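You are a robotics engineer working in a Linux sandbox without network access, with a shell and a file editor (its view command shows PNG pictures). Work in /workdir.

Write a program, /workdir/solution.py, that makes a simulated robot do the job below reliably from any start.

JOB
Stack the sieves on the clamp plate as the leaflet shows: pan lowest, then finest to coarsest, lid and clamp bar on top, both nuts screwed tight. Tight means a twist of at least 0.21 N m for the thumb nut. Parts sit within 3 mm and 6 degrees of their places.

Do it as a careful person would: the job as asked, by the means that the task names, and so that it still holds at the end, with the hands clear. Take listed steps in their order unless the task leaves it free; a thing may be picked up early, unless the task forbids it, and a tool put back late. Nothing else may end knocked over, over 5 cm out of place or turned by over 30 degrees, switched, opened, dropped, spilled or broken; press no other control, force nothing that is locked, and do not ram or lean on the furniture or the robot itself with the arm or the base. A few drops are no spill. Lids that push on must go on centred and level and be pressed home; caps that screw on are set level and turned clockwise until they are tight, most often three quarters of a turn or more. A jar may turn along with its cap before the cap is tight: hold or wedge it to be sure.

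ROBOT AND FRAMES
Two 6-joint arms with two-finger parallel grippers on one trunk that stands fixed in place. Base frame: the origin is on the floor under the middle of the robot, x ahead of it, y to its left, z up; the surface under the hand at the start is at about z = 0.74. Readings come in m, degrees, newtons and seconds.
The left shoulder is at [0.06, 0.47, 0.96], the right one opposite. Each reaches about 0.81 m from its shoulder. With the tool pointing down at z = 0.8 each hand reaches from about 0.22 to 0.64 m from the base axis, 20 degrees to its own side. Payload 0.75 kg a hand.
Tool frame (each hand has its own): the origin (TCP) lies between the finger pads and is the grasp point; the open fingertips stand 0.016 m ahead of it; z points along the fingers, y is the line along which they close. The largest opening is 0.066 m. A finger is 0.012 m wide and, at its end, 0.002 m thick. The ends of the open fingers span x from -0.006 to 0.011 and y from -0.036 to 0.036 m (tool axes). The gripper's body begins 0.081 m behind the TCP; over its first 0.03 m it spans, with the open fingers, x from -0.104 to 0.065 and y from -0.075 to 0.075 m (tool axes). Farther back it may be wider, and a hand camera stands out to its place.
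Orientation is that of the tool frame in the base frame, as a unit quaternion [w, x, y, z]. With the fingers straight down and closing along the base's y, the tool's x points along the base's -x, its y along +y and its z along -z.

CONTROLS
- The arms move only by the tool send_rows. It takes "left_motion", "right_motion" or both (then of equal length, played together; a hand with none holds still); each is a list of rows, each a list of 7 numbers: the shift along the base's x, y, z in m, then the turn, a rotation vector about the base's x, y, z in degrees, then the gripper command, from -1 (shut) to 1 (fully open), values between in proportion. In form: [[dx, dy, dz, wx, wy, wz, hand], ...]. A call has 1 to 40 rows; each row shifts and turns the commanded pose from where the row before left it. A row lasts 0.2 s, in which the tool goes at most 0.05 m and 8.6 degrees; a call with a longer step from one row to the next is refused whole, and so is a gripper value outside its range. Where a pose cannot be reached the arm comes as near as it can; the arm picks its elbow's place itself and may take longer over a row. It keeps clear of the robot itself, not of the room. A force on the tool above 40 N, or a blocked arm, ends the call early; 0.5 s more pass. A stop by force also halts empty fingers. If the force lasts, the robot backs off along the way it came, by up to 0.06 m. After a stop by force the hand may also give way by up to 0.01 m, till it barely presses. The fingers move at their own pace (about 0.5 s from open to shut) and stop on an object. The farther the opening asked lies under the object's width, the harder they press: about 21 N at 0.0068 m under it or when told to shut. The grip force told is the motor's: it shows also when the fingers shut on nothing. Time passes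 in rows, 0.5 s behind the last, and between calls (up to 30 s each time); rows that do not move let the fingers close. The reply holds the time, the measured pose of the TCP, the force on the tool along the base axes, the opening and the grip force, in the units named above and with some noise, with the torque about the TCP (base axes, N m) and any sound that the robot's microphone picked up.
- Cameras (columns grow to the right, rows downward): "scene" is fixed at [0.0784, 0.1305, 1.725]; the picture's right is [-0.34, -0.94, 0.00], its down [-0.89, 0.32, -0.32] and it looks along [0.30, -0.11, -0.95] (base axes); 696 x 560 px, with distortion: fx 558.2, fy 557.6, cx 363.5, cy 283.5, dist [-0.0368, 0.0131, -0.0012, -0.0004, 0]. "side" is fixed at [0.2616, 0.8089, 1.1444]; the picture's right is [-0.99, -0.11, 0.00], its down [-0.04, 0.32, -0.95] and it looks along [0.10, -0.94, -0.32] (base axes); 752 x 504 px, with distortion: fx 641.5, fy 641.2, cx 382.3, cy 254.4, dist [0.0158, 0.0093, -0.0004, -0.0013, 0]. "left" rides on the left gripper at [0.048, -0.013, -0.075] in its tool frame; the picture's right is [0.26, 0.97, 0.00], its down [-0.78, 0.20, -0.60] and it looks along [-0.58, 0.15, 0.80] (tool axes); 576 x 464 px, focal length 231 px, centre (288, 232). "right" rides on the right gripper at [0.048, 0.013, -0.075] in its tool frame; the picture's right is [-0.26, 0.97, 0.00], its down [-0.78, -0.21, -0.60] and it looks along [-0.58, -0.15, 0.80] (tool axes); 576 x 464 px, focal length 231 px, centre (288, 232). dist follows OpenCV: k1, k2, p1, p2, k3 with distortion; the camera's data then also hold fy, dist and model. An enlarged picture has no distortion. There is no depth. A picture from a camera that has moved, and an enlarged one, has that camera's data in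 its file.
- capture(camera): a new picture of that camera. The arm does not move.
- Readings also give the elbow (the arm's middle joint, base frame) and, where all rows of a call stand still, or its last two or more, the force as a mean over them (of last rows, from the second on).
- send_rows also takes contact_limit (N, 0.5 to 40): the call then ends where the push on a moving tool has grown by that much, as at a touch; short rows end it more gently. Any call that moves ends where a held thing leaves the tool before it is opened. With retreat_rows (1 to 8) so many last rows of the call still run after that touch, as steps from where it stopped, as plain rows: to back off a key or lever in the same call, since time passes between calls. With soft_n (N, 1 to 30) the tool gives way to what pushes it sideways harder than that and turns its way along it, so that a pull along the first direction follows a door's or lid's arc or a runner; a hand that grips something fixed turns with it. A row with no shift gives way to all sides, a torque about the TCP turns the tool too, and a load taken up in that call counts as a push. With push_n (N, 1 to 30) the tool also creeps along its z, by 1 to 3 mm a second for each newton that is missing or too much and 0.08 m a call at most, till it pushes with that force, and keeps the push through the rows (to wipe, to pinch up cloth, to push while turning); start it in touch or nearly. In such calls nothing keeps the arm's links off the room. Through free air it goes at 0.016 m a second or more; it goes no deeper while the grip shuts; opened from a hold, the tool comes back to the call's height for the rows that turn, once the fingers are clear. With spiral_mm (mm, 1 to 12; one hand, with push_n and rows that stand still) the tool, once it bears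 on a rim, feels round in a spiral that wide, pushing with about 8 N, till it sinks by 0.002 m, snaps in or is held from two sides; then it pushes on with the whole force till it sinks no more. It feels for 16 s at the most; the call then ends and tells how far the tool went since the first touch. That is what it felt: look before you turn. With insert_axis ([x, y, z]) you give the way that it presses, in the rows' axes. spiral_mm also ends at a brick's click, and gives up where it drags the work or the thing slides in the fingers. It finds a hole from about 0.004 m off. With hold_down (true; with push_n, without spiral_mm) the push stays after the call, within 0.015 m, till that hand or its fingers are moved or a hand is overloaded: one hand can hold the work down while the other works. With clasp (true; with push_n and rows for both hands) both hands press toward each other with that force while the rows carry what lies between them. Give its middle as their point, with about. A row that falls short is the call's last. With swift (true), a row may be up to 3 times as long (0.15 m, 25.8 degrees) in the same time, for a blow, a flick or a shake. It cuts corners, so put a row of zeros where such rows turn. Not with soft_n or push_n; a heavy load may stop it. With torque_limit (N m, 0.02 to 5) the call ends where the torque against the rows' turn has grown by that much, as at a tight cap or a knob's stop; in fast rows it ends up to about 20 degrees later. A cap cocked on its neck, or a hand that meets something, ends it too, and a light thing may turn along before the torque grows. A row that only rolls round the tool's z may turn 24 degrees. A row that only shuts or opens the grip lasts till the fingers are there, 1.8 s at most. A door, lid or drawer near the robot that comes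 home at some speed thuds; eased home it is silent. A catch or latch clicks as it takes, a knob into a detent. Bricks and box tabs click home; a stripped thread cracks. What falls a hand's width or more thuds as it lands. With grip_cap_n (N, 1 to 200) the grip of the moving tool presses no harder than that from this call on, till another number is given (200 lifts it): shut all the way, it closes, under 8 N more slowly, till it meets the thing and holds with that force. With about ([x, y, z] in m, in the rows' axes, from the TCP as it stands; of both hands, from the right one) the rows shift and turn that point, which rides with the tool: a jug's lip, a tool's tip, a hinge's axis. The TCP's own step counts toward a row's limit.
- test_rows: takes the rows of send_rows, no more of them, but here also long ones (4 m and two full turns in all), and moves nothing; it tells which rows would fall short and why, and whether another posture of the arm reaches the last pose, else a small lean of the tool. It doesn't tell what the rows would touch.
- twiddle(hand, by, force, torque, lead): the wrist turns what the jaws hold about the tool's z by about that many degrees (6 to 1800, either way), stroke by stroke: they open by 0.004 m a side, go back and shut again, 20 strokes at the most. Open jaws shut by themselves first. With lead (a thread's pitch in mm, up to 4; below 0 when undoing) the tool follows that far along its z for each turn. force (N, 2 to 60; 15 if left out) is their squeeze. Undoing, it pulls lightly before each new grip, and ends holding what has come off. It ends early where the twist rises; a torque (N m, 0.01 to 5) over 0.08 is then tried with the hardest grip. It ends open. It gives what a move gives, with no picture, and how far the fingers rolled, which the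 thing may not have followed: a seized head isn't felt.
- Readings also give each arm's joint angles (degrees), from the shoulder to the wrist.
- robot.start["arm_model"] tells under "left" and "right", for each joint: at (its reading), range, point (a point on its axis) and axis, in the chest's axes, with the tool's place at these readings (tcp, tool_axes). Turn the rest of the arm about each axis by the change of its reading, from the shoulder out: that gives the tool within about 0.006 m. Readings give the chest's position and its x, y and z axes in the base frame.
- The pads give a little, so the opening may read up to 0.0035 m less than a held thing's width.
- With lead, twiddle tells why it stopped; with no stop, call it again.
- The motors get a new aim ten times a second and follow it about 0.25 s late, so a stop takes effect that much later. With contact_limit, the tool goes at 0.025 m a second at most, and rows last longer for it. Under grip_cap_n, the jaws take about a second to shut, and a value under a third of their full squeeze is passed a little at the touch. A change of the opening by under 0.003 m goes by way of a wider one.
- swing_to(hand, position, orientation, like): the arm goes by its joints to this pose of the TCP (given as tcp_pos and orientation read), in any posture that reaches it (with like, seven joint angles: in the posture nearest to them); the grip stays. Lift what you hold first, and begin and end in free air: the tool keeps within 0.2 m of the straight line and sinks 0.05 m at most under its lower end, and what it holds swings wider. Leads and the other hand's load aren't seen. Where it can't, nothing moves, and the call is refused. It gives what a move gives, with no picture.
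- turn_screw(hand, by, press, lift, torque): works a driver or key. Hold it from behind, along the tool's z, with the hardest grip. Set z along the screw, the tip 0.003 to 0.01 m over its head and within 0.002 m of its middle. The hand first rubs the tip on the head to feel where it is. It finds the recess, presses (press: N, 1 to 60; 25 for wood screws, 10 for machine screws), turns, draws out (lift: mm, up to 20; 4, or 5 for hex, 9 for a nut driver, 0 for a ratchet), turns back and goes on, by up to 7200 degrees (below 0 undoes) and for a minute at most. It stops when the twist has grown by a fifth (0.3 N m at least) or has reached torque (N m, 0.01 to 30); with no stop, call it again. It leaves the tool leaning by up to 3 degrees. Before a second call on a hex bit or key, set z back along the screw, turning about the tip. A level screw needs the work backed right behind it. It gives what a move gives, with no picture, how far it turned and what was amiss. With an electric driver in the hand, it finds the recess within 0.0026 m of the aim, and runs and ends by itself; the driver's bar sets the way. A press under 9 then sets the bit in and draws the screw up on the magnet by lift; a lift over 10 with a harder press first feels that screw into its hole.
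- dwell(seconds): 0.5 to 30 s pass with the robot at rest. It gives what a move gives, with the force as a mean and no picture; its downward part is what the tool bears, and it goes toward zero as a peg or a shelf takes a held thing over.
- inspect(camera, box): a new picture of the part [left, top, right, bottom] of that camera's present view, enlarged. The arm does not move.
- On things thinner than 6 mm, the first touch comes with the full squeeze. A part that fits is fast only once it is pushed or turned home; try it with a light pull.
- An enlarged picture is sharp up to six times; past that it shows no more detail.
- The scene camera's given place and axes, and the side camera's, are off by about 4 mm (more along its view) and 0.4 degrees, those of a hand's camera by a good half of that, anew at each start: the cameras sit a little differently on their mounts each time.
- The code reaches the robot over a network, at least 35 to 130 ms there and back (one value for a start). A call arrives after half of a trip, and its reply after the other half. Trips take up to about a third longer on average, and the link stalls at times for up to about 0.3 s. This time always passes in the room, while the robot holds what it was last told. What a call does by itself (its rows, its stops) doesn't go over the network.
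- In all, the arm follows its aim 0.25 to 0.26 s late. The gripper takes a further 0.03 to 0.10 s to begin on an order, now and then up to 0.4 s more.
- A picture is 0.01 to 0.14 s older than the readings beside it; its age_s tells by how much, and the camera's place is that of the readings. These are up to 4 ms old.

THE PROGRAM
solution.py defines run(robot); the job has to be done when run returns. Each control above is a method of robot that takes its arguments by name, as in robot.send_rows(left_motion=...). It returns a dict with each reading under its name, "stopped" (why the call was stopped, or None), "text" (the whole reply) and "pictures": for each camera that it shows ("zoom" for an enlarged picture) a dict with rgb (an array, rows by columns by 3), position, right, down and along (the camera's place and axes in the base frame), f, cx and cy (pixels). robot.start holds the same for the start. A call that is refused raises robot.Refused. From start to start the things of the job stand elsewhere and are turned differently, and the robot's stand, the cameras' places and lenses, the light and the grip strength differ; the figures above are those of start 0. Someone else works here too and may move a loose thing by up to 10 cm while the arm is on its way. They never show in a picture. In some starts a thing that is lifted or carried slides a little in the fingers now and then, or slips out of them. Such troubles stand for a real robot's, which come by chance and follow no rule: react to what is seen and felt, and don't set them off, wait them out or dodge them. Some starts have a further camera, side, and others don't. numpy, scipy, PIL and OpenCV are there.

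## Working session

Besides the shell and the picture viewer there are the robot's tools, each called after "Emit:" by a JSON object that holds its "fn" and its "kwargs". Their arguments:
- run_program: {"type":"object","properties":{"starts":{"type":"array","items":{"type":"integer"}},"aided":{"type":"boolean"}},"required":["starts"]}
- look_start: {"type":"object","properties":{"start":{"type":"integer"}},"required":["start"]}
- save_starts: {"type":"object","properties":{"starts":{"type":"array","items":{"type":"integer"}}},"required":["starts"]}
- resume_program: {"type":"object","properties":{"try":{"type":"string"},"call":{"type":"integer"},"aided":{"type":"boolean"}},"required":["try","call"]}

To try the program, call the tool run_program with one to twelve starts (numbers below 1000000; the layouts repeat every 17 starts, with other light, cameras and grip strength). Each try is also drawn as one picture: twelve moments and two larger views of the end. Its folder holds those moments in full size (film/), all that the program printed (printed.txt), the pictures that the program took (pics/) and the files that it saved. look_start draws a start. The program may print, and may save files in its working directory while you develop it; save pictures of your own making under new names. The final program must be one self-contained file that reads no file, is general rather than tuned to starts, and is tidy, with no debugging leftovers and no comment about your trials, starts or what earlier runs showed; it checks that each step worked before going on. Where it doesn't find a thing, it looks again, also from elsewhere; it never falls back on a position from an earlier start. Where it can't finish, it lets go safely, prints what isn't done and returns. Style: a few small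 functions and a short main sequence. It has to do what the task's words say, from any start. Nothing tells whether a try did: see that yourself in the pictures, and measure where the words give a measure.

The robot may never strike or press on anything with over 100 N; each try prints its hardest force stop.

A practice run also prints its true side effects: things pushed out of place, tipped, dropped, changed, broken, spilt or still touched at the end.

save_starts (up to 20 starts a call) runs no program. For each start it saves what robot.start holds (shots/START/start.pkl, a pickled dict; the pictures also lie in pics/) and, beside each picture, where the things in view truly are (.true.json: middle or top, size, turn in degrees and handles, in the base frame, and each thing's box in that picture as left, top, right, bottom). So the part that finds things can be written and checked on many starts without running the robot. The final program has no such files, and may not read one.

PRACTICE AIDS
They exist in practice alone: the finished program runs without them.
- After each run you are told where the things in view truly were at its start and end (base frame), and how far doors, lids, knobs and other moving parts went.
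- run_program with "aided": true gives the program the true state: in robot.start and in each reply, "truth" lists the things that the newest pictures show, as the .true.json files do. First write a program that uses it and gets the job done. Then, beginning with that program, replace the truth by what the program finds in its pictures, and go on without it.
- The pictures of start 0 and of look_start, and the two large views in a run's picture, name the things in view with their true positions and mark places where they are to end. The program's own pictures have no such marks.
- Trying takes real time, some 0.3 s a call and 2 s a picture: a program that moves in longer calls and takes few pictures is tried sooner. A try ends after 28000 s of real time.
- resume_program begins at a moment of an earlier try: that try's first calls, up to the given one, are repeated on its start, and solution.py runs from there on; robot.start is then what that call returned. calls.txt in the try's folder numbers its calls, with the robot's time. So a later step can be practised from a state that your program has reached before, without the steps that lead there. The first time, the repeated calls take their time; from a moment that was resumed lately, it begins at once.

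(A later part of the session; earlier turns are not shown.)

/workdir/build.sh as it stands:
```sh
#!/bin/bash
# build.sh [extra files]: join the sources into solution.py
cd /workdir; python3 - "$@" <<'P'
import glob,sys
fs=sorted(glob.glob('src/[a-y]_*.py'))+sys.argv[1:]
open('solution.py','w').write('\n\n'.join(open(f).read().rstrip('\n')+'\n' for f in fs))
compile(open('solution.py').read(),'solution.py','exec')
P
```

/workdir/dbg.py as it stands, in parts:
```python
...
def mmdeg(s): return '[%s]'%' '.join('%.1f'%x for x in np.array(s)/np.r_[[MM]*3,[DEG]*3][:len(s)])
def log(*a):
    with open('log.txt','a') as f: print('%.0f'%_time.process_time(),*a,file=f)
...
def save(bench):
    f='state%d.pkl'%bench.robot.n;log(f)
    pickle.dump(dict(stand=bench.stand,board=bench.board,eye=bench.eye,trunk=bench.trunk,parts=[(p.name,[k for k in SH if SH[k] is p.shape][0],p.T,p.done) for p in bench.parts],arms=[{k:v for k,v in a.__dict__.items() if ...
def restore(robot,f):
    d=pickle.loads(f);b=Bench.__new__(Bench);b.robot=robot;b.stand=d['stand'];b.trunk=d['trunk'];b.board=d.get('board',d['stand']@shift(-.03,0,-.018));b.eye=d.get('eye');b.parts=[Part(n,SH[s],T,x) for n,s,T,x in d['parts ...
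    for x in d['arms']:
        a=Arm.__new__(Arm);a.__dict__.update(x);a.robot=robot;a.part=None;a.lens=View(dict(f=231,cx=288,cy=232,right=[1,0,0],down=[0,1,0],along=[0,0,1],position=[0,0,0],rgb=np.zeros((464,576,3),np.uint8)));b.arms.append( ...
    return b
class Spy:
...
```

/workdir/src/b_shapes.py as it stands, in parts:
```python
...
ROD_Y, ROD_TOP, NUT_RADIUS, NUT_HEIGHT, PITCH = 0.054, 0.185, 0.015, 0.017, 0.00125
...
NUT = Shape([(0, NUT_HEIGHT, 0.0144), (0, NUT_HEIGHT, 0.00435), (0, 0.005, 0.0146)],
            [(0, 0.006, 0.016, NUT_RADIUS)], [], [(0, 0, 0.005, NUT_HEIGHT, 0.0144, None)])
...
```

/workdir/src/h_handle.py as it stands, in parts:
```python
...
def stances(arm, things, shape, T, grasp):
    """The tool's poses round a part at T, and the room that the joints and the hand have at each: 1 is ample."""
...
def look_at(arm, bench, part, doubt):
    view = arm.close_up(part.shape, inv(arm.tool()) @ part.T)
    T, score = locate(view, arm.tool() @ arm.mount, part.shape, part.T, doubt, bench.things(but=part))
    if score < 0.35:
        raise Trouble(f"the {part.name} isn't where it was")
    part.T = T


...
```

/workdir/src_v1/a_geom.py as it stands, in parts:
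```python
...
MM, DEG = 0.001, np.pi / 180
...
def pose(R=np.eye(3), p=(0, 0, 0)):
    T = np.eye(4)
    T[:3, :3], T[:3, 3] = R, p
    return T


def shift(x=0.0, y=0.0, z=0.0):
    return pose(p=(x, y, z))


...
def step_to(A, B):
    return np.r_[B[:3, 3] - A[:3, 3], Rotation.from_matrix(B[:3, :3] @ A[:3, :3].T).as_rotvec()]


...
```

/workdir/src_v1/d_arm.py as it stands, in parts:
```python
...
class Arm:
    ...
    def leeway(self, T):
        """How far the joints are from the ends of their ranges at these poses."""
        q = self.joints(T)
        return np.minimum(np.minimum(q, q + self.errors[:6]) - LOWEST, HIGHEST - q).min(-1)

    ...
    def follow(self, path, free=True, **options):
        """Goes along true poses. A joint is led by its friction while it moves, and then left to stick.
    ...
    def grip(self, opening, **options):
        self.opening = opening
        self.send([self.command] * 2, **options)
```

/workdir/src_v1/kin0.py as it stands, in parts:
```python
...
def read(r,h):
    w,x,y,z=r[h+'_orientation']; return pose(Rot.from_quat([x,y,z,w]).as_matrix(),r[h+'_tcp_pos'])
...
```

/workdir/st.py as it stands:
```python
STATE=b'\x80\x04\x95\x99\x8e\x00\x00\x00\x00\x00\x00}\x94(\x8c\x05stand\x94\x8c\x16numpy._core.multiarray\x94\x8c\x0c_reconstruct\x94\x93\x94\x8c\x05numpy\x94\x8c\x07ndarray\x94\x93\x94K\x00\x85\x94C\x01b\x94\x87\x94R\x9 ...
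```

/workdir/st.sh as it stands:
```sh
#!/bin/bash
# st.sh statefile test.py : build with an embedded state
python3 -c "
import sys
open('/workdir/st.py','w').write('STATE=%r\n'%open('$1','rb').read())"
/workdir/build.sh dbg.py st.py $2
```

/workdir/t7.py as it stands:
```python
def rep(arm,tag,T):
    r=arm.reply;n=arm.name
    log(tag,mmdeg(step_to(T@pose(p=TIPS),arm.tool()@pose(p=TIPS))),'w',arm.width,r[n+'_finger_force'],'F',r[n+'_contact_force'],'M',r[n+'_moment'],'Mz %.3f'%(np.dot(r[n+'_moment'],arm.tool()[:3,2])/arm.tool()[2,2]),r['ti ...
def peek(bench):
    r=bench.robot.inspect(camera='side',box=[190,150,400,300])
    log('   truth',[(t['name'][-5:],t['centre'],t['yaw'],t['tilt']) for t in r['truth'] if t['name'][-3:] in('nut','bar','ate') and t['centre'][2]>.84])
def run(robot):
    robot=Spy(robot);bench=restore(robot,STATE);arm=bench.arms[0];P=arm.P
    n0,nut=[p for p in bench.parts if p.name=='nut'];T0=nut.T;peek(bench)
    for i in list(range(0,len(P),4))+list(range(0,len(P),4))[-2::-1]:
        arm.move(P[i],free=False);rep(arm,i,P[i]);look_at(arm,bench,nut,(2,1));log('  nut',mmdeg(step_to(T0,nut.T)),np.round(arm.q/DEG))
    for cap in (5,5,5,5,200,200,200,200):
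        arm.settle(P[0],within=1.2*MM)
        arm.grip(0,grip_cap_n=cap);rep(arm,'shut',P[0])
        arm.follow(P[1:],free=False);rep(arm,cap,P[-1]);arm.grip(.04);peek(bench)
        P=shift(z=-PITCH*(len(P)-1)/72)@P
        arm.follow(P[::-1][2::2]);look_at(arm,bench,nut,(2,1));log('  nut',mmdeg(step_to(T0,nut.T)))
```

```bash
cd /workdir; d=$(ls -d runs/* | tail -1); grep -v TEXT $d/log.txt | cut -c1-220; cat $d/printed.txt | tail
```

```text
1    truth [('p bar', [0.487, -0.044, 0.938], -89.0, 0), ('b nut', [0.487, -0.098, 0.951], 170.0, 0), ('b nut', [0.485, 0.01, 0.957], -62.0, 0), ('plate', [0.486, -0.044, 0.851], -89.0, 0)]
1 0 [0.6 -0.6 -0.3 -0.2 -0.1 -0.1] w 0.0401 0.0 F [7.1, -12.6, 4.3] M [0.29, 0.12, 0.13] Mz -0.080 925.4
1 d001 locate 0.84 [-1.3 1.3 -0.5 0.0 -0.0 -0.0]
1   nut [-1.3 1.3 -0.5 0.0 -0.0 -0.0] [-57.  45.  44.  30.  72. -68.]
1 4 [-0.3 0.3 -2.4 -0.2 0.5 0.3] w 0.0401 0.1 F [-6.3, 8.9, -3.0] M [-0.32, -0.06, -0.09] Mz 0.112 929.3
2 d002 locate 0.85 [-0.2 0.6 0.0 0.1 0.1 0.0]
2   nut [-1.6 2.0 -0.5 0.1 0.1 0.0] [-54.  35.  61.  23.  54. -50.]
2 8 [0.2 0.1 -2.8 -0.3 0.7 -0.2] w 0.0401 0.1 F [-2.5, 2.5, -2.9] M [-0.26, -0.18, -0.03] Mz 0.042 932.9
2 d003 locate 0.85 [0.5 -0.1 -0.3 0.1 -0.1 -0.0]
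2   nut [-1.1 1.8 -0.9 0.2 -0.0 -0.0] [-50.  31.  69.   9.  43. -22.]
2 12 [1.0 1.9 -1.7 -0.1 1.2 0.1] w 0.0401 0.0 F [-2.7, 4.1, -2.6] M [-0.01, -0.01, 0.0] Mz -0.002 936.6
3 d004 locate 0.84 [-0.1 -0.3 0.4 -0.1 0.3 0.0]
3   nut [-1.1 1.5 -0.5 0.2 0.2 0.0] [-45.  30.  69. -11.  43.  12.]
3 16 [1.3 0.7 -0.2 -0.1 1.4 -0.0] w 0.0401 0.1 F [4.6, -4.2, 1.6] M [0.17, 0.12, -0.09] Mz -0.035 940.6
4 d005 locate 0.84 [0.8 -1.3 -0.2 -0.5 -0.3 0.0]
4   nut [-0.3 0.2 -0.7 -0.4 -0.1 0.0] [-41.  34.  63. -26.  52.  41.]
4 20 [0.9 0.7 -2.7 0.4 1.8 -0.1] w 0.0401 0.1 F [7.1, -5.1, 2.7] M [0.09, 0.27, -0.17] Mz 0.024 944.3
4 d006 locate 0.85 [-0.5 0.1 0.5 0.2 0.2 -0.0]
4   nut [-0.8 0.3 -0.2 -0.1 0.1 0.0] [-38.  42.  49. -34.  68.  61.]
4 16 [0.3 -1.0 -1.2 -0.1 1.2 -0.3] w 0.0401 0.1 F [4.1, -3.5, 0.0] M [0.13, 0.03, -0.06] Mz -0.060 948.3
5 d007 locate 0.82 [-0.1 0.3 -0.5 -0.1 -0.0 0.0]
5   nut [-0.9 0.6 -0.6 -0.2 0.1 0.0] [-41.  34.  63. -26.  52.  42.]
5 12 [0.3 -0.3 -2.4 -0.3 0.9 -0.1] w 0.0401 0.1 F [3.5, -3.5, -0.3] M [0.06, 0.02, 0.0] Mz -0.011 952.0
5 d008 locate 0.83 [-0.2 1.1 0.0 0.3 0.2 -0.0]
5   nut [-1.1 1.6 -0.6 0.1 0.2 0.0] [-45.  30.  69. -11.  42.  12.]
5 8 [-0.6 1.2 -4.2 0.1 0.9 0.0] w 0.0401 0.1 F [0.3, -0.1, -2.2] M [0.1, -0.01, 0.01] Mz -0.049 955.8
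6 d009 locate 0.83 [0.2 -0.2 0.2 -0.0 -0.3 -0.0]
6   nut [-0.9 1.4 -0.4 0.1 -0.0 0.0] [-50.  31.  69.   9.  43. -22.]
6 4 [-0.6 0.2 -3.7 -0.2 0.4 0.1] w 0.0401 0.2 F [-2.4, 2.7, -2.7] M [0.04, -0.05, -0.01] Mz -0.046 959.6
7 d010 locate 0.87 [-0.6 0.5 -0.1 0.1 0.1 0.0]
7   nut [-1.5 1.9 -0.5 0.1 0.1 0.0] [-54.  35.  61.  23.  54. -50.]
7 0 [0.9 -0.4 -0.4 -0.1 -0.0 0.1] w 0.0401 0.2 F [-8.9, 14.5, -4.0] M [-0.16, -0.18, -0.11] Mz 0.013 963.3
7 d011 locate 0.84 [0.1 -0.5 -0.0 -0.1 -0.0 0.0]
7   nut [-1.4 1.4 -0.5 0.0 0.1 0.0] [-57.  45.  44.  30.  72. -68.]
7 shut [2.7 1.3 -1.4 -0.1 0.1 0.2] w 0.0283 5.5 F [6.2, -11.3, 3.4] M [0.31, 0.17, 0.17] Mz -0.056 966.9
7 5 [0.4 -1.2 0.1 -0.3 1.3 -0.0] w 0.0286 5.5 F [-14.1, 8.1, -0.8] M [-0.25, -0.29, 0.24] Mz 0.001 972.4
7    truth [('p bar', [0.486, -0.044, 0.938], -89.0, 0), ('b nut', [0.487, -0.098, 0.951], 170.0, 0), ('b nut', [0.485, 0.01, 0.957], -171.0, 0), ('plate', [0.486, -0.044, 0.851], -89.0, 0)]
8 d012 locate 0.87 [-0.0 0.2 -0.6 0.1 -0.1 -0.0]
8   nut [-1.4 1.6 -1.1 0.2 -0.0 0.0]
8 shut [1.2 1.2 3.7 0.3 -0.3 0.2] w 0.0286 5.8 F [5.9, -9.7, 4.1] M [0.29, 0.12, 0.19] Mz -0.023 992.6
8 5 [0.8 -1.8 3.6 -0.3 1.4 0.2] w 0.0286 5.4 F [-2.7, 1.5, -2.5] M [-0.3, -0.27, 0.21] Mz -0.023 998.2
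8    truth [('p bar', [0.486, -0.044, 0.938], -89.0, 0), ('b nut', [0.487, -0.098, 0.951], 170.0, 0), ('b nut', [0.485, 0.01, 0.957], 81.0, 0), ('plate', [0.486, -0.044, 0.851], -89.0, 0)]
8 d013 locate 0.86 [-0.0 -0.0 -0.3 0.0 0.1 0.0]
8   nut [-1.5 1.6 -1.4 0.2 0.1 0.0]
8 shut [1.5 1.5 1.9 -0.1 -0.1 0.2] w 0.0286 5.3 F [-1.6, 2.4, -1.2] M [-0.02, -0.03, -0.05] Mz -0.034 1008.7
8 5 [0.4 -2.4 2.1 0.1 1.1 -0.4] w 0.0288 6.3 F [-14.8, 9.6, -5.0] M [-0.32, -0.27, 0.22] Mz -0.012 1014.3
8    truth [('p bar', [0.486, -0.044, 0.938], -89.0, 0), ('b nut', [0.487, -0.098, 0.951], 170.0, 0), ('b nut', [0.485, 0.01, 0.956], -28.0, 0), ('plate', [0.486, -0.044, 0.851], -89.0, 0)]
9 d014 locate 0.85 [-0.2 0.1 0.0 0.1 -0.0 -0.0]
9   nut [-1.7 1.7 -1.4 0.3 0.1 0.0]
9 shut [0.7 1.6 1.5 0.0 0.1 -0.1] w 0.0285 5.4 F [-6.7, 10.6, 0.5] M [-0.02, -0.15, -0.02] Mz 0.003 1024.7
9 5 [0.9 -1.2 1.9 -0.2 1.6 -0.1] w 0.0283 6.2 F [18.3, -13.5, 6.4] M [0.26, 0.11, -0.11] Mz 0.006 1030.3
9    truth [('p bar', [0.486, -0.044, 0.938], -89.0, 0), ('b nut', [0.487, -0.098, 0.951], 170.0, 0), ('b nut', [0.485, 0.01, 0.956], -135.0, 0), ('plate', [0.486, -0.044, 0.851], -89.0, 0)]
10 d015 locate 0.87 [0.3 0.1 -0.6 -0.2 -0.0 0.0]
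10   nut [-1.3 1.8 -2.0 0.1 0.0 0.0]
10 shut [1.0 1.7 2.0 -0.1 -0.3 0.4] w 0.0284 21.0 F [-12.5, 20.1, -2.8] M [-0.14, -0.35, -0.11] Mz 0.011 1048.3
10 200 [-0.4 -2.0 2.3 -0.0 0.8 -0.5] w 0.0284 20.9 F [1.0, -3.4, -0.6] M [-0.32, -0.23, 0.05] Mz -0.154 1054.0
10    truth [('p bar', [0.486, -0.044, 0.938], -89.0, 0), ('b nut', [0.487, -0.098, 0.951], 171.0, 0), ('b nut', [0.485, 0.01, 0.956], 117.0, 0), ('plate', [0.486, -0.044, 0.851], -89.0, 0)]
10 d016 locate 0.83 [-0.1 0.6 -0.7 -0.0 -0.1 -0.0]
10   nut [-1.4 2.3 -2.7 0.1 -0.1 0.0]
10 shut [2.1 1.7 -3.5 0.4 0.1 0.2] w 0.0281 21.1 F [9.9, -15.9, 4.4] M [0.08, -0.07, 0.06] Mz 0.009 1066.2
10 200 [0.5 -2.4 -2.9 -0.0 1.0 -0.4] w 0.0281 21.0 F [11.8, -11.8, -0.5] M [-0.07, -0.24, 0.08] Mz -0.096 1072.0
10    truth [('p bar', [0.486, -0.044, 0.938], -89.0, 0), ('b nut', [0.488, -0.098, 0.951], 171.0, 0), ('b nut', [0.485, 0.01, 0.955], 9.0, 0), ('plate', [0.487, -0.044, 0.851], -89.0, 0)]
11 d017 locate 0.86 [0.2 0.0 0.7 0.1 0.1 0.0]
11   nut [-1.2 2.3 -2.0 0.2 0.0 0.0]
11 shut [0.3 2.3 -1.6 -0.1 0.1 0.3] w 0.0281 21.1 F [-4.3, 6.2, -0.1] M [-0.11, -0.25, -0.1] Mz -0.008 1081.9
11 200 [0.7 -0.9 -1.0 0.2 1.2 -0.4] w 0.0281 21.6 F [7.9, -8.4, 0.2] M [-0.05, -0.3, -0.01] Mz -0.223 1087.4
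11    truth [('p bar', [0.486, -0.044, 0.938], -89.0, 0), ('b nut', [0.488, -0.098, 0.951], 171.0, 0), ('b nut', [0.486, 0.01, 0.955], -99.0, 0), ('plate', [0.487, -0.044, 0.851], -89.0, 0)]
11 d018 locate 0.87 [0.4 -0.0 -1.1 -0.0 -0.1 -0.0]
11   nut [-0.8 2.3 -3.1 0.2 -0.1 0.0]
12 shut [2.0 2.3 0.1 0.1 0.2 0.8] w 0.028 20.6 F [0.6, -0.7, -0.7] M [-0.11, -0.16, -0.1] Mz -0.012 1098.5
12 200 [0.6 -1.9 0.4 -0.1 0.8 -0.6] w 0.0281 20.3 F [5.5, -5.9, -0.3] M [-0.01, -0.11, -0.09] Mz -0.167 1104.0
12    truth [('p bar', [0.486, -0.044, 0.938], -89.0, 0), ('b nut', [0.488, -0.097, 0.951], 171.0, 0), ('b nut', [0.486, 0.011, 0.954], 151.0, 0), ('plate', [0.487, -0.043, 0.851], -89.0, 0)]
12 d019 locate 0.84 [-0.1 0.1 -0.8 -0.0 0.1 0.0]
12   nut [-1.0 2.4 -3.8 0.2 0.0 0.0]
```

```bash
cd /workdir && python3 - <<'E'
s=open('t7.py').read();s=s[:s.index('def run')]
open('t8.py','w').write(s+'''def run(robot):
    robot=Spy(robot);bench=restore(robot,STATE);arm=bench.arms[0];P0=arm.P
    n0,nut=[p for p in bench.parts if p.name=='nut'];T0=nut.T
    def stroke(a,b,cap,**kw):
        look_at(arm,bench,nut,(2,1));P=pose(p=(nut.T-T0)[:3,3])@P0;log('  nut',mmdeg(step_to(T0,nut.T)))
        arm.follow(P[a:st[0]+1][::2][::-1]);st[0]=b
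        arm.grip(0,grip_cap_n=cap);rep(arm,'shut',P[a])
        try: arm.follow(P[a+1:b+1],free=False,**kw)
        except Trouble as e: pass
        rep(arm,cap,P[b]);arm.grip(.04);peek(bench)
    st=[0]
    for k in range(19): stroke(1,len(P0)-2,3)
    save(bench)
    for cap in (3,6,10,15,200,200): stroke(6,16,cap)
''')
E
./st.sh runs/026_start0/state96.pkl t8.py
```

```text
(no output)
```

Emit:
{"fn": "resume_program", "kwargs": {"try": "026_start0", "call": 551, "aided": true}}

```text
start 0: the program crashed; ended at 924 s after 1 calls; force stops 0; side effects: none; picture: runs/029_start0/film.png
truly, at the start (base frame, m): sieve pan middle [0.299, 0.137, 0.764], turned 143.0 degrees; finest sieve middle [0.464, -0.305, 0.766], turned 178.0 degrees; fine sieve middle [0.372, -0.185, 0.766], turned -90.0 degrees; medium sieve middle [0.389, 0.273, 0.765], turned -144.0 degrees; coarse sieve middle [0.558, -0.238, 0.766], turned -85.0 degrees; coarsest sieve middle [0.489, 0.137, 0.766], turned -165.0 degrees; sieve lid middle [0.525, 0.257, 0.764], turned -17.0 degrees; clamp bar middle [0.362, -0.045, 0.763], turned -90.0 degrees; thumb nut middle [0.28, -0.287, 0.748], turned -66.0 degrees; thumb nut middle [0.269, -0.231, 0.748], turned 54.0 degrees; sieve clamp plate middle [0.487, -0.045, 0.851], turned -90.0 degrees; sieve kit board middle [0.457, -0.045, 0.749], turned -90.0 degrees
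truly, at the end (base frame, m): sieve pan middle [0.486, -0.044, 0.785], turned 49.0 degrees; finest sieve middle [0.485, -0.045, 0.811], turned 11.0 degrees; fine sieve middle [0.486, -0.044, 0.837], turned 141.0 degrees; medium sieve middle [0.486, -0.044, 0.863], turned 92.0 degrees; coarse sieve middle [0.486, -0.044, 0.889], turned -66.0 degrees; coarsest sieve middle [0.487, -0.044, 0.915], turned 155.0 degrees; sieve lid middle [0.487, -0.043, 0.939], turned -76.0 degrees; clamp bar middle [0.487, -0.044, 0.938], turned -89.0 degrees; thumb nut middle [0.487, -0.098, 0.951], turned 170.0 degrees; thumb nut middle [0.485, 0.01, 0.957], turned -62.0 degrees; sieve clamp plate middle [0.486, -0.044, 0.851], turned -89.0 degrees; sieve kit board middle [0.457, -0.045, 0.749], turned -90.0 degrees; sieve leaflet middle [0.735, 0.001, 0.873], turned -95.0 degrees
Traceback (most recent call last):
  File "solution.py", line 974, in run
    for k in range(19): stroke(1,len(P0)-2,3)
                        ~~~~~~^^^^^^^^^^^^^^^
  File "solution.py", line 968, in stroke
    arm.follow(P[a:st[0]+1][::2][::-1]);st[0]=b
    ~~~~~~~~~~^^^^^^^^^^^^^^^^^^^^^^^^^
  File "solution.py", line 562, in follow
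    far = np.abs(targets[-1] - start).max()
                 ~~~~~~~^^^^
IndexError: index -1 is out of bounds for axis 0 with size 0
```

```bash
cd /workdir; d=$(ls -d runs/* | tail -1); grep -v 'locate' $d/log.txt | sed "s/('b nut', \[0.48., -0.09[^)]*), //; s/\[('p bar', [^]]*\]/bar/" | cut -c1-160 | awk 'NR<13 || NR>56'; cat $d/printed.txt | tail
```

```text
1   nut [-1.2 1.4 -0.4 0.0 0.0 -0.0]
  File "solution.py", line 974, in run
    for k in range(19): stroke(1,len(P0)-2,3)
                        ~~~~~~^^^^^^^^^^^^^^^
  File "solution.py", line 968, in stroke
    arm.follow(P[a:st[0]+1][::2][::-1]);st[0]=b
    ~~~~~~~~~~^^^^^^^^^^^^^^^^^^^^^^^^^
  File "solution.py", line 562, in follow
    far = np.abs(targets[-1] - start).max()
                 ~~~~~~~^^^^
IndexError: index -1 is out of bounds for axis 0 with size 0
```

```bash
cd /workdir && sed -i 's/st=\[0\]/st=[1]/' t8.py && ./st.sh runs/026_start0/state96.pkl t8.py
```

```text
(no output)
```

Emit:
{"fn": "resume_program", "kwargs": {"try": "026_start0", "call": 551, "aided": true}}

```text
start 0: the program ran to its end; ended at 1245 s after 150 calls; force stops 0; side effects: none; picture: runs/030_start0/film.png
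truly, at the start (base frame, m): sieve pan middle [0.299, 0.137, 0.764], turned 143.0 degrees; finest sieve middle [0.464, -0.305, 0.766], turned 178.0 degrees; fine sieve middle [0.372, -0.185, 0.766], turned -90.0 degrees; medium sieve middle [0.389, 0.273, 0.765], turned -144.0 degrees; coarse sieve middle [0.558, -0.238, 0.766], turned -85.0 degrees; coarsest sieve middle [0.489, 0.137, 0.766], turned -165.0 degrees; sieve lid middle [0.525, 0.257, 0.764], turned -17.0 degrees; clamp bar middle [0.362, -0.045, 0.763], turned -90.0 degrees; thumb nut middle [0.28, -0.287, 0.748], turned -66.0 degrees; thumb nut middle [0.269, -0.231, 0.748], turned 54.0 degrees; sieve clamp plate middle [0.487, -0.045, 0.851], turned -90.0 degrees; sieve kit board middle [0.457, -0.045, 0.749], turned -90.0 degrees
truly, at the end (base frame, m): sieve pan middle [0.486, -0.044, 0.785], turned 49.0 degrees; finest sieve middle [0.485, -0.044, 0.811], turned 11.0 degrees; fine sieve middle [0.486, -0.044, 0.837], turned 141.0 degrees; medium sieve middle [0.486, -0.044, 0.863], turned 92.0 degrees; coarse sieve middle [0.486, -0.044, 0.889], turned -66.0 degrees; coarsest sieve middle [0.486, -0.044, 0.915], turned 155.0 degrees; sieve lid middle [0.487, -0.044, 0.939], turned -76.0 degrees; clamp bar middle [0.485, -0.044, 0.938], turned -89.0 degrees; thumb nut middle [0.487, -0.098, 0.951], turned 170.0 degrees; thumb nut middle [0.485, 0.01, 0.953], turned 90.0 degrees; sieve clamp plate middle [0.486, -0.044, 0.851], turned -89.0 degrees; sieve kit board middle [0.457, -0.045, 0.749], turned -90.0 degrees; sieve leaflet middle [0.735, 0.001, 0.873], turned -95.0 degrees
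```

```bash
cd /workdir; d=$(ls -d runs/* | tail -1); grep -v 'locate' $d/log.txt | sed "s/('b nut', \[0.48., -0.09[^)]*), //; s/\[('p bar', [^]]*\]/bar/" | cut -c1-160 | awk 'NR<13 || NR>60'; cat $d/printed.txt | tail
```

```text
1   nut [-1.2 1.4 -0.4 0.0 0.0 -0.0]
1 shut [-0.0 0.2 -3.9 -0.0 0.1 0.1] w 0.0292 2.8 F [-4.4, 7.6, -0.7] M [-0.2, -0.24, -0.16] Mz -0.020 928.5
1 3 [1.8 2.4 -0.1 0.4 1.8 0.3] w 0.0292 2.8 F [-10.2, 7.2, -6.0] M [-0.25, -0.16, 0.21] Mz 0.078 933.7
1    truth bar, -89.0, 0), ('b nut', [0.485, 0.01, 0.957], -127.0, 0), ('plate', [0.486, -0.044, 0.851], -89.0, 0)]
2   nut [-0.8 0.8 0.1 -0.0 0.3 0.0]
2 shut [-1.4 0.7 1.0 0.2 0.2 -0.0] w 0.0301 2.1 F [-8.0, 12.4, 1.3] M [-0.24, -0.24, -0.14] Mz 0.027 943.2
2 3 [1.6 -1.1 -0.1 -0.0 2.1 0.2] w 0.0297 4.2 F [13.5, -10.8, 5.0] M [0.14, 0.33, -0.19] Mz 0.055 948.4
2    truth bar, -89.0, 0), ('b nut', [0.485, 0.01, 0.957], 163.0, 0), ('plate', [0.486, -0.044, 0.851], -89.0, 0)]
3   nut [-0.6 -0.0 -0.7 -0.3 0.1 0.0]
3 shut [2.8 1.4 0.1 -0.0 0.3 0.3] w 0.0302 4.4 F [-3.7, 6.8, -0.7] M [-0.15, -0.22, -0.1] Mz 0.005 957.1
3 3 [1.3 1.1 1.8 -0.1 1.5 0.2] w 0.0296 3.8 F [10.2, -7.7, 3.1] M [0.1, 0.28, -0.17] Mz 0.035 962.3
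3    truth bar, -89.0, 0), ('b nut', [0.485, 0.01, 0.957], 92.0, 0), ('plate', [0.486, -0.044, 0.851], -89.0, 0)]
10   nut [-0.7 0.2 -2.5 -0.2 0.1 0.0]
10 shut [2.4 1.4 1.4 -0.1 -0.0 0.4] w 0.0296 4.3 F [-0.3, 2.0, -0.1] M [-0.18, -0.21, -0.18] Mz -0.053 1106.8
10 TEXT 82 ['stopped in row 10 (left hand): the held thing left the tool; the commanded pose is now the measured one']
10 HALT stopped in row 10 (left hand): the held thing left the tool; the commanded pose is now the measured one [49.3, 30.0, 0.0, 70.1, -5.8, 41.4, 17.3] [-9.6,
10 3 [1.1 2.1 1.3 -0.7 1.2 57.3] w 0.0288 2.2 F [-9.6, 12.0, -0.3] M [-0.24, -0.17, -0.03] Mz 0.024 1109.1
10    truth bar, -89.0, 0), ('b nut', [0.485, 0.01, 0.955], -39.0, 0), ('plate', [0.486, -0.044, 0.851], -89.0, 0)]
10   nut [-1.3 2.0 -3.3 -0.1 0.2 0.0]
10 shut [1.3 -0.4 -1.1 1.2 -0.4 0.4] w 0.0285 4.8 F [-0.1, 0.6, 0.0] M [0.11, 0.01, 0.04] Mz -0.038 1119.0
10 3 [1.9 0.7 0.3 -1.6 1.4 -0.0] w 0.029 2.2 F [0.4, -0.2, -0.3] M [0.09, -0.13, 0.11] Mz 0.022 1124.7
10    truth bar, -89.0, 0), ('b nut', [0.485, 0.01, 0.955], -128.0, 0), ('plate', [0.486, -0.044, 0.851], -89.0, 0)]
11   nut [-1.1 0.9 -2.8 0.0 0.2 0.0]
11 shut [0.2 0.9 -0.9 0.2 0.1 0.1] w 0.03 1.6 F [-4.3, 7.6, -0.2] M [-0.19, -0.28, -0.14] Mz -0.006 1133.9
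11 3 [1.5 -1.0 -0.7 -1.8 1.5 0.2] w 0.0293 3.1 F [-7.4, 5.0, -2.1] M [-0.27, -0.19, 0.18] Mz 0.015 1139.1
11    truth bar, -89.0, 0), ('b nut', [0.485, 0.01, 0.954], 163.0, 0), ('plate', [0.486, -0.044, 0.851], -89.0, 0)]
11   nut [-0.7 -0.1 -3.4 -0.4 -0.0 0.0]
11 shut [3.1 1.9 -0.7 0.2 0.1 0.6] w 0.0295 3.7 F [-4.8, 10.4, 0.0] M [-0.2, -0.24, -0.14] Mz 0.002 1147.5
12 TEXT 100 ['stopped in row 18 (left hand): the held thing left the tool; the commanded pose is now the measured one']
12 HALT stopped in row 18 (left hand): the held thing left the tool; the commanded pose is now the measured one [39.8, 35.6, 0.0, 62.2, 30.7, 53.1, -48.8] [14.2
12 3 [1.7 -1.0 -4.8 -1.3 1.8 15.1] w 0.0288 2.2 F [14.2, -11.6, 2.4] M [0.07, 0.04, -0.03] Mz -0.008 1151.6
12    truth bar, -89.0, 0), ('b nut', [0.485, 0.01, 0.954], 101.0, 0), ('plate', [0.486, -0.044, 0.851], -89.0, 0)]
12   nut [-0.8 0.8 -3.5 -0.1 0.1 0.0]
12 shut [-0.9 0.7 -0.3 3.0 -0.3 0.1] w 0.0298 1.4 F [9.1, -15.2, 4.3] M [0.2, 0.25, 0.16] Mz 0.004 1164.7
12 TEXT 106 ['stopped in row 4 (left hand): the held thing left the tool; the commanded pose is now the measured one']
12 HALT stopped in row 4 (left hand): the held thing left the tool; the commanded pose is now the measured one [55.7, 37.7, 0.0, 56.5, -26.9, 59.8, 58.0] [-8.8,
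12 3 [1.0 2.1 3.1 -0.2 -0.1 87.7] w 0.029 2.4 F [-8.8, 13.4, -2.5] M [-0.2, 0.03, -0.1] Mz 0.043 1165.9
12    truth bar, -89.0, 0), ('b nut', [0.485, 0.01, 0.954], 99.0, 0), ('plate', [0.486, -0.044, 0.851], -89.0, 0)]
13   nut [-1.4 1.8 -3.9 0.2 0.0 0.0]
13 shut [2.3 -0.2 -2.4 0.6 -0.2 0.4] w 0.0295 2.4 F [3.4, -5.2, 0.3] M [0.12, 0.07, 0.14] Mz 0.054 1176.0
13 3 [1.8 0.4 -0.9 -0.8 1.8 0.1] w 0.0295 3.7 F [9.2, -6.9, 1.1] M [0.19, -0.04, 0.01] Mz -0.001 1181.1
13    truth bar, -89.0, 0), ('b nut', [0.485, 0.01, 0.954], 20.0, 0), ('plate', [0.486, -0.044, 0.851], -89.0, 0)]
13 state114.pkl
13   nut [-0.8 0.4 -3.8 -0.2 -0.1 0.0]
13 shut [1.3 0.8 -2.1 -0.5 0.6 0.4] w 0.0295 4.0 F [4.7, -6.1, 2.5] M [0.27, 0.27, 0.12] Mz 0.033 1189.0
13 3 [0.5 1.3 -0.5 -0.2 1.2 -0.2] w 0.0303 2.4 F [-1.2, 1.8, -0.8] M [0.01, 0.07, -0.03] Mz 0.016 1192.3
13    truth bar, -89.0, 0), ('b nut', [0.485, 0.01, 0.954], -24.0, 0), ('plate', [0.486, -0.044, 0.851], -89.0, 0)]
14   nut [-1.4 1.2 -3.9 0.1 0.2 0.0]
14 shut [1.7 0.5 3.6 -0.0 -0.3 0.0] w 0.0285 6.1 F [1.0, -0.7, 0.2] M [-0.02, 0.03, -0.02] Mz 0.002 1199.5
14 6 [1.8 -1.0 3.3 -0.5 0.8 -0.2] w 0.0285 6.3 F [-6.9, 4.7, -2.1] M [-0.3, -0.26, 0.15] Mz 0.021 1202.8
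14    truth bar, -89.0, 0), ('b nut', [0.485, 0.01, 0.954], -75.0, 0), ('plate', [0.486, -0.044, 0.851], -89.0, 0)]
15   nut [-1.0 0.8 -4.3 -0.2 0.1 0.0]
15 shut [2.3 0.3 0.6 -0.2 -0.3 0.1] w 0.0293 10.0 F [4.2, -4.0, 1.4] M [0.31, 0.11, 0.14] Mz -0.026 1209.8
15 10 [1.5 -1.3 1.2 -0.7 0.7 -0.3] w 0.0296 9.9 F [13.0, -10.8, 3.8] M [0.26, 0.13, -0.2] Mz -0.153 1213.1
15    truth bar, -89.0, 0), ('b nut', [0.485, 0.01, 0.953], -122.0, 0), ('plate', [0.486, -0.044, 0.851], -89.0, 0)]
15   nut [-0.9 0.9 -4.6 -0.2 0.0 0.0]
15 shut [1.5 0.7 -0.6 0.2 -0.2 0.3] w 0.0292 12.8 F [2.2, -3.1, -0.4] M [0.1, 0.2, 0.04] Mz 0.034 1220.3
15 15 [1.0 -1.1 -0.2 -0.4 1.1 -0.4] w 0.0294 12.7 F [8.7, -9.1, 0.1] M [0.08, -0.09, -0.04] Mz -0.114 1223.7
15    truth bar, -89.0, 0), ('b nut', [0.485, 0.01, 0.953], -172.0, 0), ('plate', [0.486, -0.044, 0.851], -89.0, 0)]
16   nut [-1.2 1.4 -4.4 0.1 0.1 0.0]
16 shut [0.3 0.6 2.4 -0.0 0.2 0.1] w 0.0283 21.6 F [-0.8, 1.8, 0.6] M [0.01, 0.14, 0.0] Mz 0.035 1229.9
16 200 [1.2 -0.7 2.4 -0.3 0.6 -0.4] w 0.0282 20.8 F [1.6, -2.9, 0.7] M [0.06, -0.36, 0.15] Mz -0.107 1233.3
16    truth bar, -89.0, 0), ('b nut', [0.485, 0.01, 0.953], 139.0, 0), ('plate', [0.486, -0.044, 0.851], -89.0, 0)]
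16   nut [-1.2 1.0 -4.7 -0.0 0.1 0.0]
16 shut [1.1 0.5 -1.0 0.2 -0.0 -0.1] w 0.0292 21.0 F [-1.9, 2.6, 0.4] M [-0.27, -0.35, -0.03] Mz 0.039 1239.8
16 200 [0.7 -0.6 -0.3 -0.4 0.8 -0.3] w 0.0292 20.9 F [6.0, -6.3, 0.1] M [0.13, 0.04, -0.03] Mz -0.024 1243.3
16    truth bar, -89.0, 0), ('b nut', [0.485, 0.01, 0.953], 90.0, 0), ('plate', [0.486, -0.044, 0.851], -89.0, 0)]
```

```bash
cd /workdir && cat > src/i_nuts.py <<'E'
# ---------------------------------------------------------------- the nuts

NUT_ENTRY, NUT_SEAT, TIGHT = 0.0034, 0.174, 0.21


def widest_stroke(arm, things, T, grasp):
    """The tool's poses, 5 degrees apart, in the widest easy clockwise stroke round a nut at T."""
    poses, room = stances(arm, things, NUT, T, grasp)
    order = np.roll(np.arange(len(room)), -room.argmin())[::-1]
    runs = [list(run) for ample, run in itertools.groupby(order, lambda i: room[i] > 0.4) if ample]
    stroke = poses[max(runs, key=len, default=[])]
    while len(stroke) > 25 or len(stroke) > 16 and arm.leeway(stroke[[0, -1]]).min() < 14 * DEG:
        stroke = stroke[1:] if arm.leeway(stroke[0]) < arm.leeway(stroke[-1]) else stroke[:-1]
    return stroke
E
python3 - <<'E'
s=open('t7.py').read();s=s[:s.index('def run')]
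open('t8.py','w').write(s+'''def run(robot):
    robot=Spy(robot);bench=restore(robot,STATE);arm=bench.arms[0];P0=arm.P
    n0,nut=[p for p in bench.parts if p.name=='nut'];T0=bench.stand@shift(0,ROD_Y,ROD_TOP-NUT_ENTRY)
    def stroke(a,b,cap,**kw):
        look_at(arm,bench,nut,(2,1));P=pose(p=(nut.T-T0)[:3,3])@P0;log('  nut',mmdeg(step_to(T0,nut.T)))
        arm.follow(P[a:st[0]+1][::2][::-1]);st[0]=b
        arm.grip(0,grip_cap_n=cap);rep(arm,'shut',P[a])
        try: arm.follow(P[a+1:b+1],free=False,**kw)
        except Trouble as e: pass
        rep(arm,cap,P[b]);arm.grip(.04);peek(bench)
    st=[len(P0)-2]
    for k in range(11): stroke(1,len(P0)-2,6)
    save(bench)
    for cap in (6,6,10,10,15,200,200): stroke(6,16,cap)
    save(bench)
''')
E
./st.sh runs/030_start0/state114.pkl t8.py
```

```text
(no output)
```

Emit:
{"fn": "resume_program", "kwargs": {"try": "030_start0", "call": 665, "aided": true}}

```text
start 0: the program ran to its end; ended at 1409 s after 108 calls; force stops 0; side effects: none; picture: runs/031_start0/film.png
truly, at the start (base frame, m): sieve pan middle [0.299, 0.137, 0.764], turned 143.0 degrees; finest sieve middle [0.464, -0.305, 0.766], turned 178.0 degrees; fine sieve middle [0.372, -0.185, 0.766], turned -90.0 degrees; medium sieve middle [0.389, 0.273, 0.765], turned -144.0 degrees; coarse sieve middle [0.558, -0.238, 0.766], turned -85.0 degrees; coarsest sieve middle [0.489, 0.137, 0.766], turned -165.0 degrees; sieve lid middle [0.525, 0.257, 0.764], turned -17.0 degrees; clamp bar middle [0.362, -0.045, 0.763], turned -90.0 degrees; thumb nut middle [0.28, -0.287, 0.748], turned -66.0 degrees; thumb nut middle [0.269, -0.231, 0.748], turned 54.0 degrees; sieve clamp plate middle [0.487, -0.045, 0.851],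 turned -90.0 degrees; sieve kit board middle [0.457, -0.045, 0.749], turned -90.0 degrees
truly, at the end (base frame, m): sieve pan middle [0.486, -0.044, 0.785], turned 47.0 degrees; finest sieve middle [0.486, -0.044, 0.811], turned 9.0 degrees; fine sieve middle [0.487, -0.044, 0.837], turned 140.0 degrees; medium sieve middle [0.487, -0.043, 0.863], turned 90.0 degrees; coarse sieve middle [0.487, -0.043, 0.889], turned -68.0 degrees; coarsest sieve middle [0.488, -0.042, 0.915], turned 154.0 degrees; sieve lid middle [0.487, -0.043, 0.939], turned -76.0 degrees; clamp bar middle [0.485, -0.043, 0.938], turned -89.0 degrees; thumb nut middle [0.487, -0.098, 0.951], turned 170.0 degrees; thumb nut middle [0.485, 0.01, 0.95], turned -85.0 degrees; sieve clamp plate middle [0.486, -0.044, 0.851], turned -89.0 degrees; sieve kit board middle [0.457, -0.045, 0.749], turned -90.0 degrees; sieve leaflet middle [0.735, 0.001, 0.873], turned -95.0 degrees
```

```bash
cd /workdir; d=$(ls -d runs/* | tail -1); grep -v 'locate' $d/log.txt | sed "s/('b nut', \[0.48., -0.09[^)]*), //; s/\[('p bar', [^]]*\]/bar/" | cut -c1-160 | awk 'NR>24'; cat $d/printed.txt | tail; ls -l --time-style=full-iso $d/d001.jpg $d/d018.jpg
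```

```text
5   nut [-0.8 0.4 -5.3 -0.2 -0.0 0.0]
5 shut [0.8 1.3 3.3 -0.1 -0.0 0.2] w 0.0297 4.1 F [-5.2, 8.1, -0.1] M [-0.1, -0.19, -0.09] Mz -0.020 1273.5
5 6 [1.3 -1.0 -0.3 -1.0 2.1 -0.1] w 0.0286 4.9 F [13.3, -9.4, 3.5] M [0.06, 0.12, -0.06] Mz 0.033 1278.7
5    truth bar, -89.0, 0), ('b nut', [0.485, 0.01, 0.952], 158.0, 0), ('plate', [0.486, -0.044, 0.851], -89.0, 0)]
6   nut [-0.7 0.6 -5.6 -0.1 -0.1 0.0]
6 shut [1.0 1.1 1.1 -0.1 -0.0 0.2] w 0.0296 3.8 F [-6.5, 10.4, 0.6] M [-0.2, -0.18, -0.16] Mz -0.020 1287.3
6 6 [1.4 -0.1 -0.8 -0.5 2.3 -0.4] w 0.0288 5.2 F [8.5, -6.1, 2.2] M [0.04, 0.12, -0.19] Mz -0.100 1292.5
6    truth bar, -89.0, 0), ('b nut', [0.485, 0.01, 0.952], 83.0, 0), ('plate', [0.486, -0.044, 0.851], -89.0, 0)]
7   nut [-1.1 0.6 -5.7 -0.2 0.2 0.0]
7 shut [1.4 1.0 -1.7 0.3 -0.0 -0.0] w 0.0295 5.9 F [8.6, -15.7, 6.4] M [0.26, 0.28, 0.23] Mz 0.046 1301.3
7 6 [1.2 -0.2 -0.4 -0.8 1.9 0.1] w 0.0298 7.1 F [5.7, -5.7, 0.5] M [0.02, 0.15, -0.1] Mz 0.010 1306.4
7    truth bar, -89.0, 0), ('b nut', [0.485, 0.01, 0.951], -8.0, 0), ('plate', [0.486, -0.044, 0.851], -89.0, 0)]
7   nut [-1.0 0.8 -6.4 -0.1 0.1 0.0]
7 shut [0.9 0.9 2.0 -0.2 -0.1 0.2] w 0.0294 6.2 F [-3.8, 6.0, 0.3] M [-0.07, -0.16, -0.09] Mz -0.041 1315.2
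7 6 [0.8 -1.4 2.2 -0.7 1.9 0.1] w 0.029 4.6 F [-10.0, 7.2, -3.9] M [-0.35, -0.25, 0.2] Mz -0.013 1320.4
7    truth bar, -89.0, 0), ('b nut', [0.485, 0.01, 0.951], -92.0, 0), ('plate', [0.486, -0.044, 0.851], -89.0, 0)]
8   nut [-0.8 0.7 -6.4 -0.1 0.2 0.0]
8 shut [1.3 1.0 3.4 -0.1 0.1 0.2] w 0.0298 6.3 F [-6.7, 10.6, -0.3] M [-0.24, -0.22, -0.22] Mz -0.052 1329.3
8 6 [1.0 -2.1 3.2 -1.3 1.8 -0.0] w 0.0298 5.9 F [-9.4, 5.2, -4.6] M [-0.22, -0.28, 0.23] Mz 0.004 1334.5
8    truth bar, -89.0, 0), ('b nut', [0.485, 0.01, 0.951], 174.0, 0), ('plate', [0.486, -0.044, 0.851], -89.0, 0)]
8 state66.pkl
9   nut [-0.9 0.9 -7.0 -0.1 0.3 0.0]
9 shut [0.6 1.0 -2.7 -0.7 0.7 0.1] w 0.03 4.5 F [1.5, -0.2, 0.8] M [-0.24, -0.24, -0.1] Mz -0.025 1342.5
9 6 [0.6 1.3 -1.1 -0.0 1.3 -0.2] w 0.0287 4.4 F [3.0, -3.6, 0.5] M [0.11, 0.03, -0.03] Mz -0.027 1345.9
9    truth bar, -89.0, 0), ('b nut', [0.485, 0.01, 0.951], 141.0, 0), ('plate', [0.486, -0.044, 0.851], -89.0, 0)]
9   nut [-1.0 0.8 -7.4 -0.3 0.0 0.0]
9 shut [1.9 0.3 2.2 -0.1 -0.3 -0.1] w 0.0294 4.9 F [5.5, -5.2, 1.1] M [0.19, 0.02, 0.06] Mz -0.056 1353.3
9 6 [1.0 0.2 1.7 -0.3 1.0 0.1] w 0.0283 4.7 F [-7.0, 4.8, -2.9] M [-0.27, -0.24, 0.13] Mz 0.011 1356.6
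9    truth bar, -89.0, 0), ('b nut', [0.485, 0.01, 0.951], 106.0, 0), ('plate', [0.486, -0.044, 0.851], -89.0, 0)]
10   nut [-1.1 0.7 -7.5 -0.2 0.0 0.0]
10 shut [-0.2 1.6 -1.9 0.2 0.1 0.1] w 0.0295 10.2 F [2.2, -3.4, 1.1] M [0.15, 0.34, 0.08] Mz 0.084 1363.6
10 10 [0.8 0.4 -1.5 0.1 1.4 -0.1] w 0.0295 10.3 F [-0.9, 0.1, -2.3] M [0.06, -0.32, 0.03] Mz -0.194 1366.9
10    truth bar, -89.0, 0), ('b nut', [0.485, 0.01, 0.95], 57.0, 0), ('plate', [0.486, -0.044, 0.851], -89.0, 0)]
11   nut [-1.2 1.4 -7.3 -0.0 0.2 0.0]
11 shut [2.1 -0.2 0.5 -0.1 0.1 0.3] w 0.0292 10.3 F [-1.6, 2.6, -0.1] M [-0.24, -0.21, -0.11] Mz -0.020 1374.0
11 10 [1.4 -1.3 0.9 -0.8 1.0 -0.1] w 0.0293 10.4 F [-0.6, -1.4, -3.0] M [-0.2, -0.21, 0.13] Mz 0.017 1377.4
11    truth bar, -89.0, 0), ('b nut', [0.485, 0.01, 0.95], 9.0, 0), ('plate', [0.486, -0.044, 0.851], -89.0, 0)]
11   nut [-1.2 1.3 -7.4 -0.1 0.3 0.0]
11 shut [-0.3 1.4 -0.3 0.1 0.0 -0.1] w 0.0283 12.0 F [0.6, 1.2, 0.2] M [-0.31, -0.13, -0.16] Mz -0.002 1384.7
11 15 [1.2 -0.0 -0.3 -0.5 1.3 0.3] w 0.0284 11.7 F [4.0, -3.8, 0.2] M [0.14, 0.23, -0.08] Mz 0.055 1388.3
11    truth bar, -89.0, 1), ('b nut', [0.485, 0.01, 0.95], -37.0, 0), ('plate', [0.486, -0.044, 0.851], -89.0, 0)]
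12   nut [-1.1 0.9 -7.8 -0.3 0.1 0.0]
12 shut [2.1 0.4 -0.2 -0.0 -0.2 0.2] w 0.0291 21.1 F [5.9, -6.8, 2.6] M [0.16, 0.3, 0.07] Mz 0.056 1394.9
12 200 [1.2 -0.6 0.4 -0.5 1.7 0.9] w 0.0282 20.7 F [8.5, -7.5, 0.2] M [0.12, 0.28, 0.0] Mz 0.171 1398.3
12    truth bar, -89.0, 1), ('b nut', [0.485, 0.01, 0.95], -71.0, 0), ('plate', [0.486, -0.044, 0.851], -89.0, 0)]
13   nut [-1.2 1.7 -7.8 -0.0 0.2 0.0]
13 shut [-0.3 0.8 1.3 0.1 0.0 0.3] w 0.029 21.0 F [-3.0, 4.5, 0.3] M [-0.17, -0.26, -0.1] Mz -0.068 1404.8
13 200 [1.0 0.2 1.3 -0.5 1.2 -0.0] w 0.0292 20.9 F [1.9, -2.4, 0.3] M [0.14, -0.08, 0.06] Mz -0.017 1408.1
13    truth bar, -89.0, 1), ('b nut', [0.485, 0.01, 0.95], -85.0, 0), ('plate', [0.486, -0.044, 0.851], -89.0, 0)]
13 state108.pkl
-rw-r--r-- 1 agent agent 135269 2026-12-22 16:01:30.402660392 +0000 runs/031_start0/d001.jpg
-rw-r--r-- 1 agent agent 140274 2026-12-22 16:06:33.550775067 +0000 runs/031_start0/d018.jpg
```

```bash
cd /workdir && python3 - <<'E'
s=open('t8.py').read();i=s.index("    st=[len")
s=s[:i]+'''    st=[len(P0)-2]
    for lim in (.1,.15,.2,.25,.25,.25,.25,.25,.25,.25,.3,.35,.4,.45,.5,.6): log('LIMIT',lim);stroke(6,16,200,torque_limit=lim)
    save(bench)
    log([t for t in robot.inspect(camera='side',box=[190,150,400,300])['truth'] if 'nut' in t['name']])
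'''
s=s.replace("look_at(arm,bench,nut,(2,1));","")
open('t8.py','w').write(s)
E
./st.sh runs/031_start0/state66.pkl t8.py
```

```text
(no output)
```

Emit:
{"fn": "resume_program", "kwargs": {"try": "031_start0", "call": 731, "aided": true}}

```text
start 0: the program ran to its end; ended at 1487 s after 81 calls; force stops 0; side effects: none; picture: runs/032_start0/film.png
truly, at the start (base frame, m): sieve pan middle [0.299, 0.137, 0.764], turned 143.0 degrees; finest sieve middle [0.464, -0.305, 0.766], turned 178.0 degrees; fine sieve middle [0.372, -0.185, 0.766], turned -90.0 degrees; medium sieve middle [0.389, 0.273, 0.765], turned -144.0 degrees; coarse sieve middle [0.558, -0.238, 0.766], turned -85.0 degrees; coarsest sieve middle [0.489, 0.137, 0.766], turned -165.0 degrees; sieve lid middle [0.525, 0.257, 0.764], turned -17.0 degrees; clamp bar middle [0.362, -0.045, 0.763], turned -90.0 degrees; thumb nut middle [0.28, -0.287, 0.748], turned -66.0 degrees; thumb nut middle [0.269, -0.231, 0.748], turned 54.0 degrees; sieve clamp plate middle [0.487, -0.045, 0.851], turned -90.0 degrees; sieve kit board middle [0.457, -0.045, 0.749], turned -90.0 degrees
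truly, at the end (base frame, m): sieve pan middle [0.486, -0.043, 0.785], turned 48.0 degrees; finest sieve middle [0.486, -0.044, 0.811], turned 10.0 degrees; fine sieve middle [0.486, -0.043, 0.837], turned 140.0 degrees; medium sieve middle [0.486, -0.043, 0.863], turned 91.0 degrees; coarse sieve middle [0.486, -0.042, 0.889], turned -67.0 degrees; coarsest sieve middle [0.487, -0.042, 0.915], turned 154.0 degrees; sieve lid middle [0.487, -0.042, 0.939], turned -77.0 degrees; clamp bar middle [0.486, -0.042, 0.938], turned -89.0 degrees; thumb nut middle [0.486, -0.097, 0.951], turned 169.0 degrees; thumb nut middle [0.487, 0.011, 0.95], turned -117.0 degrees; sieve clamp plate middle [0.487, -0.043, 0.851], turned -90.0 degrees; sieve kit board middle [0.457, -0.045, 0.749], turned -90.0 degrees; sieve leaflet middle [0.735, 0.001, 0.873], turned -95.0 degrees
```

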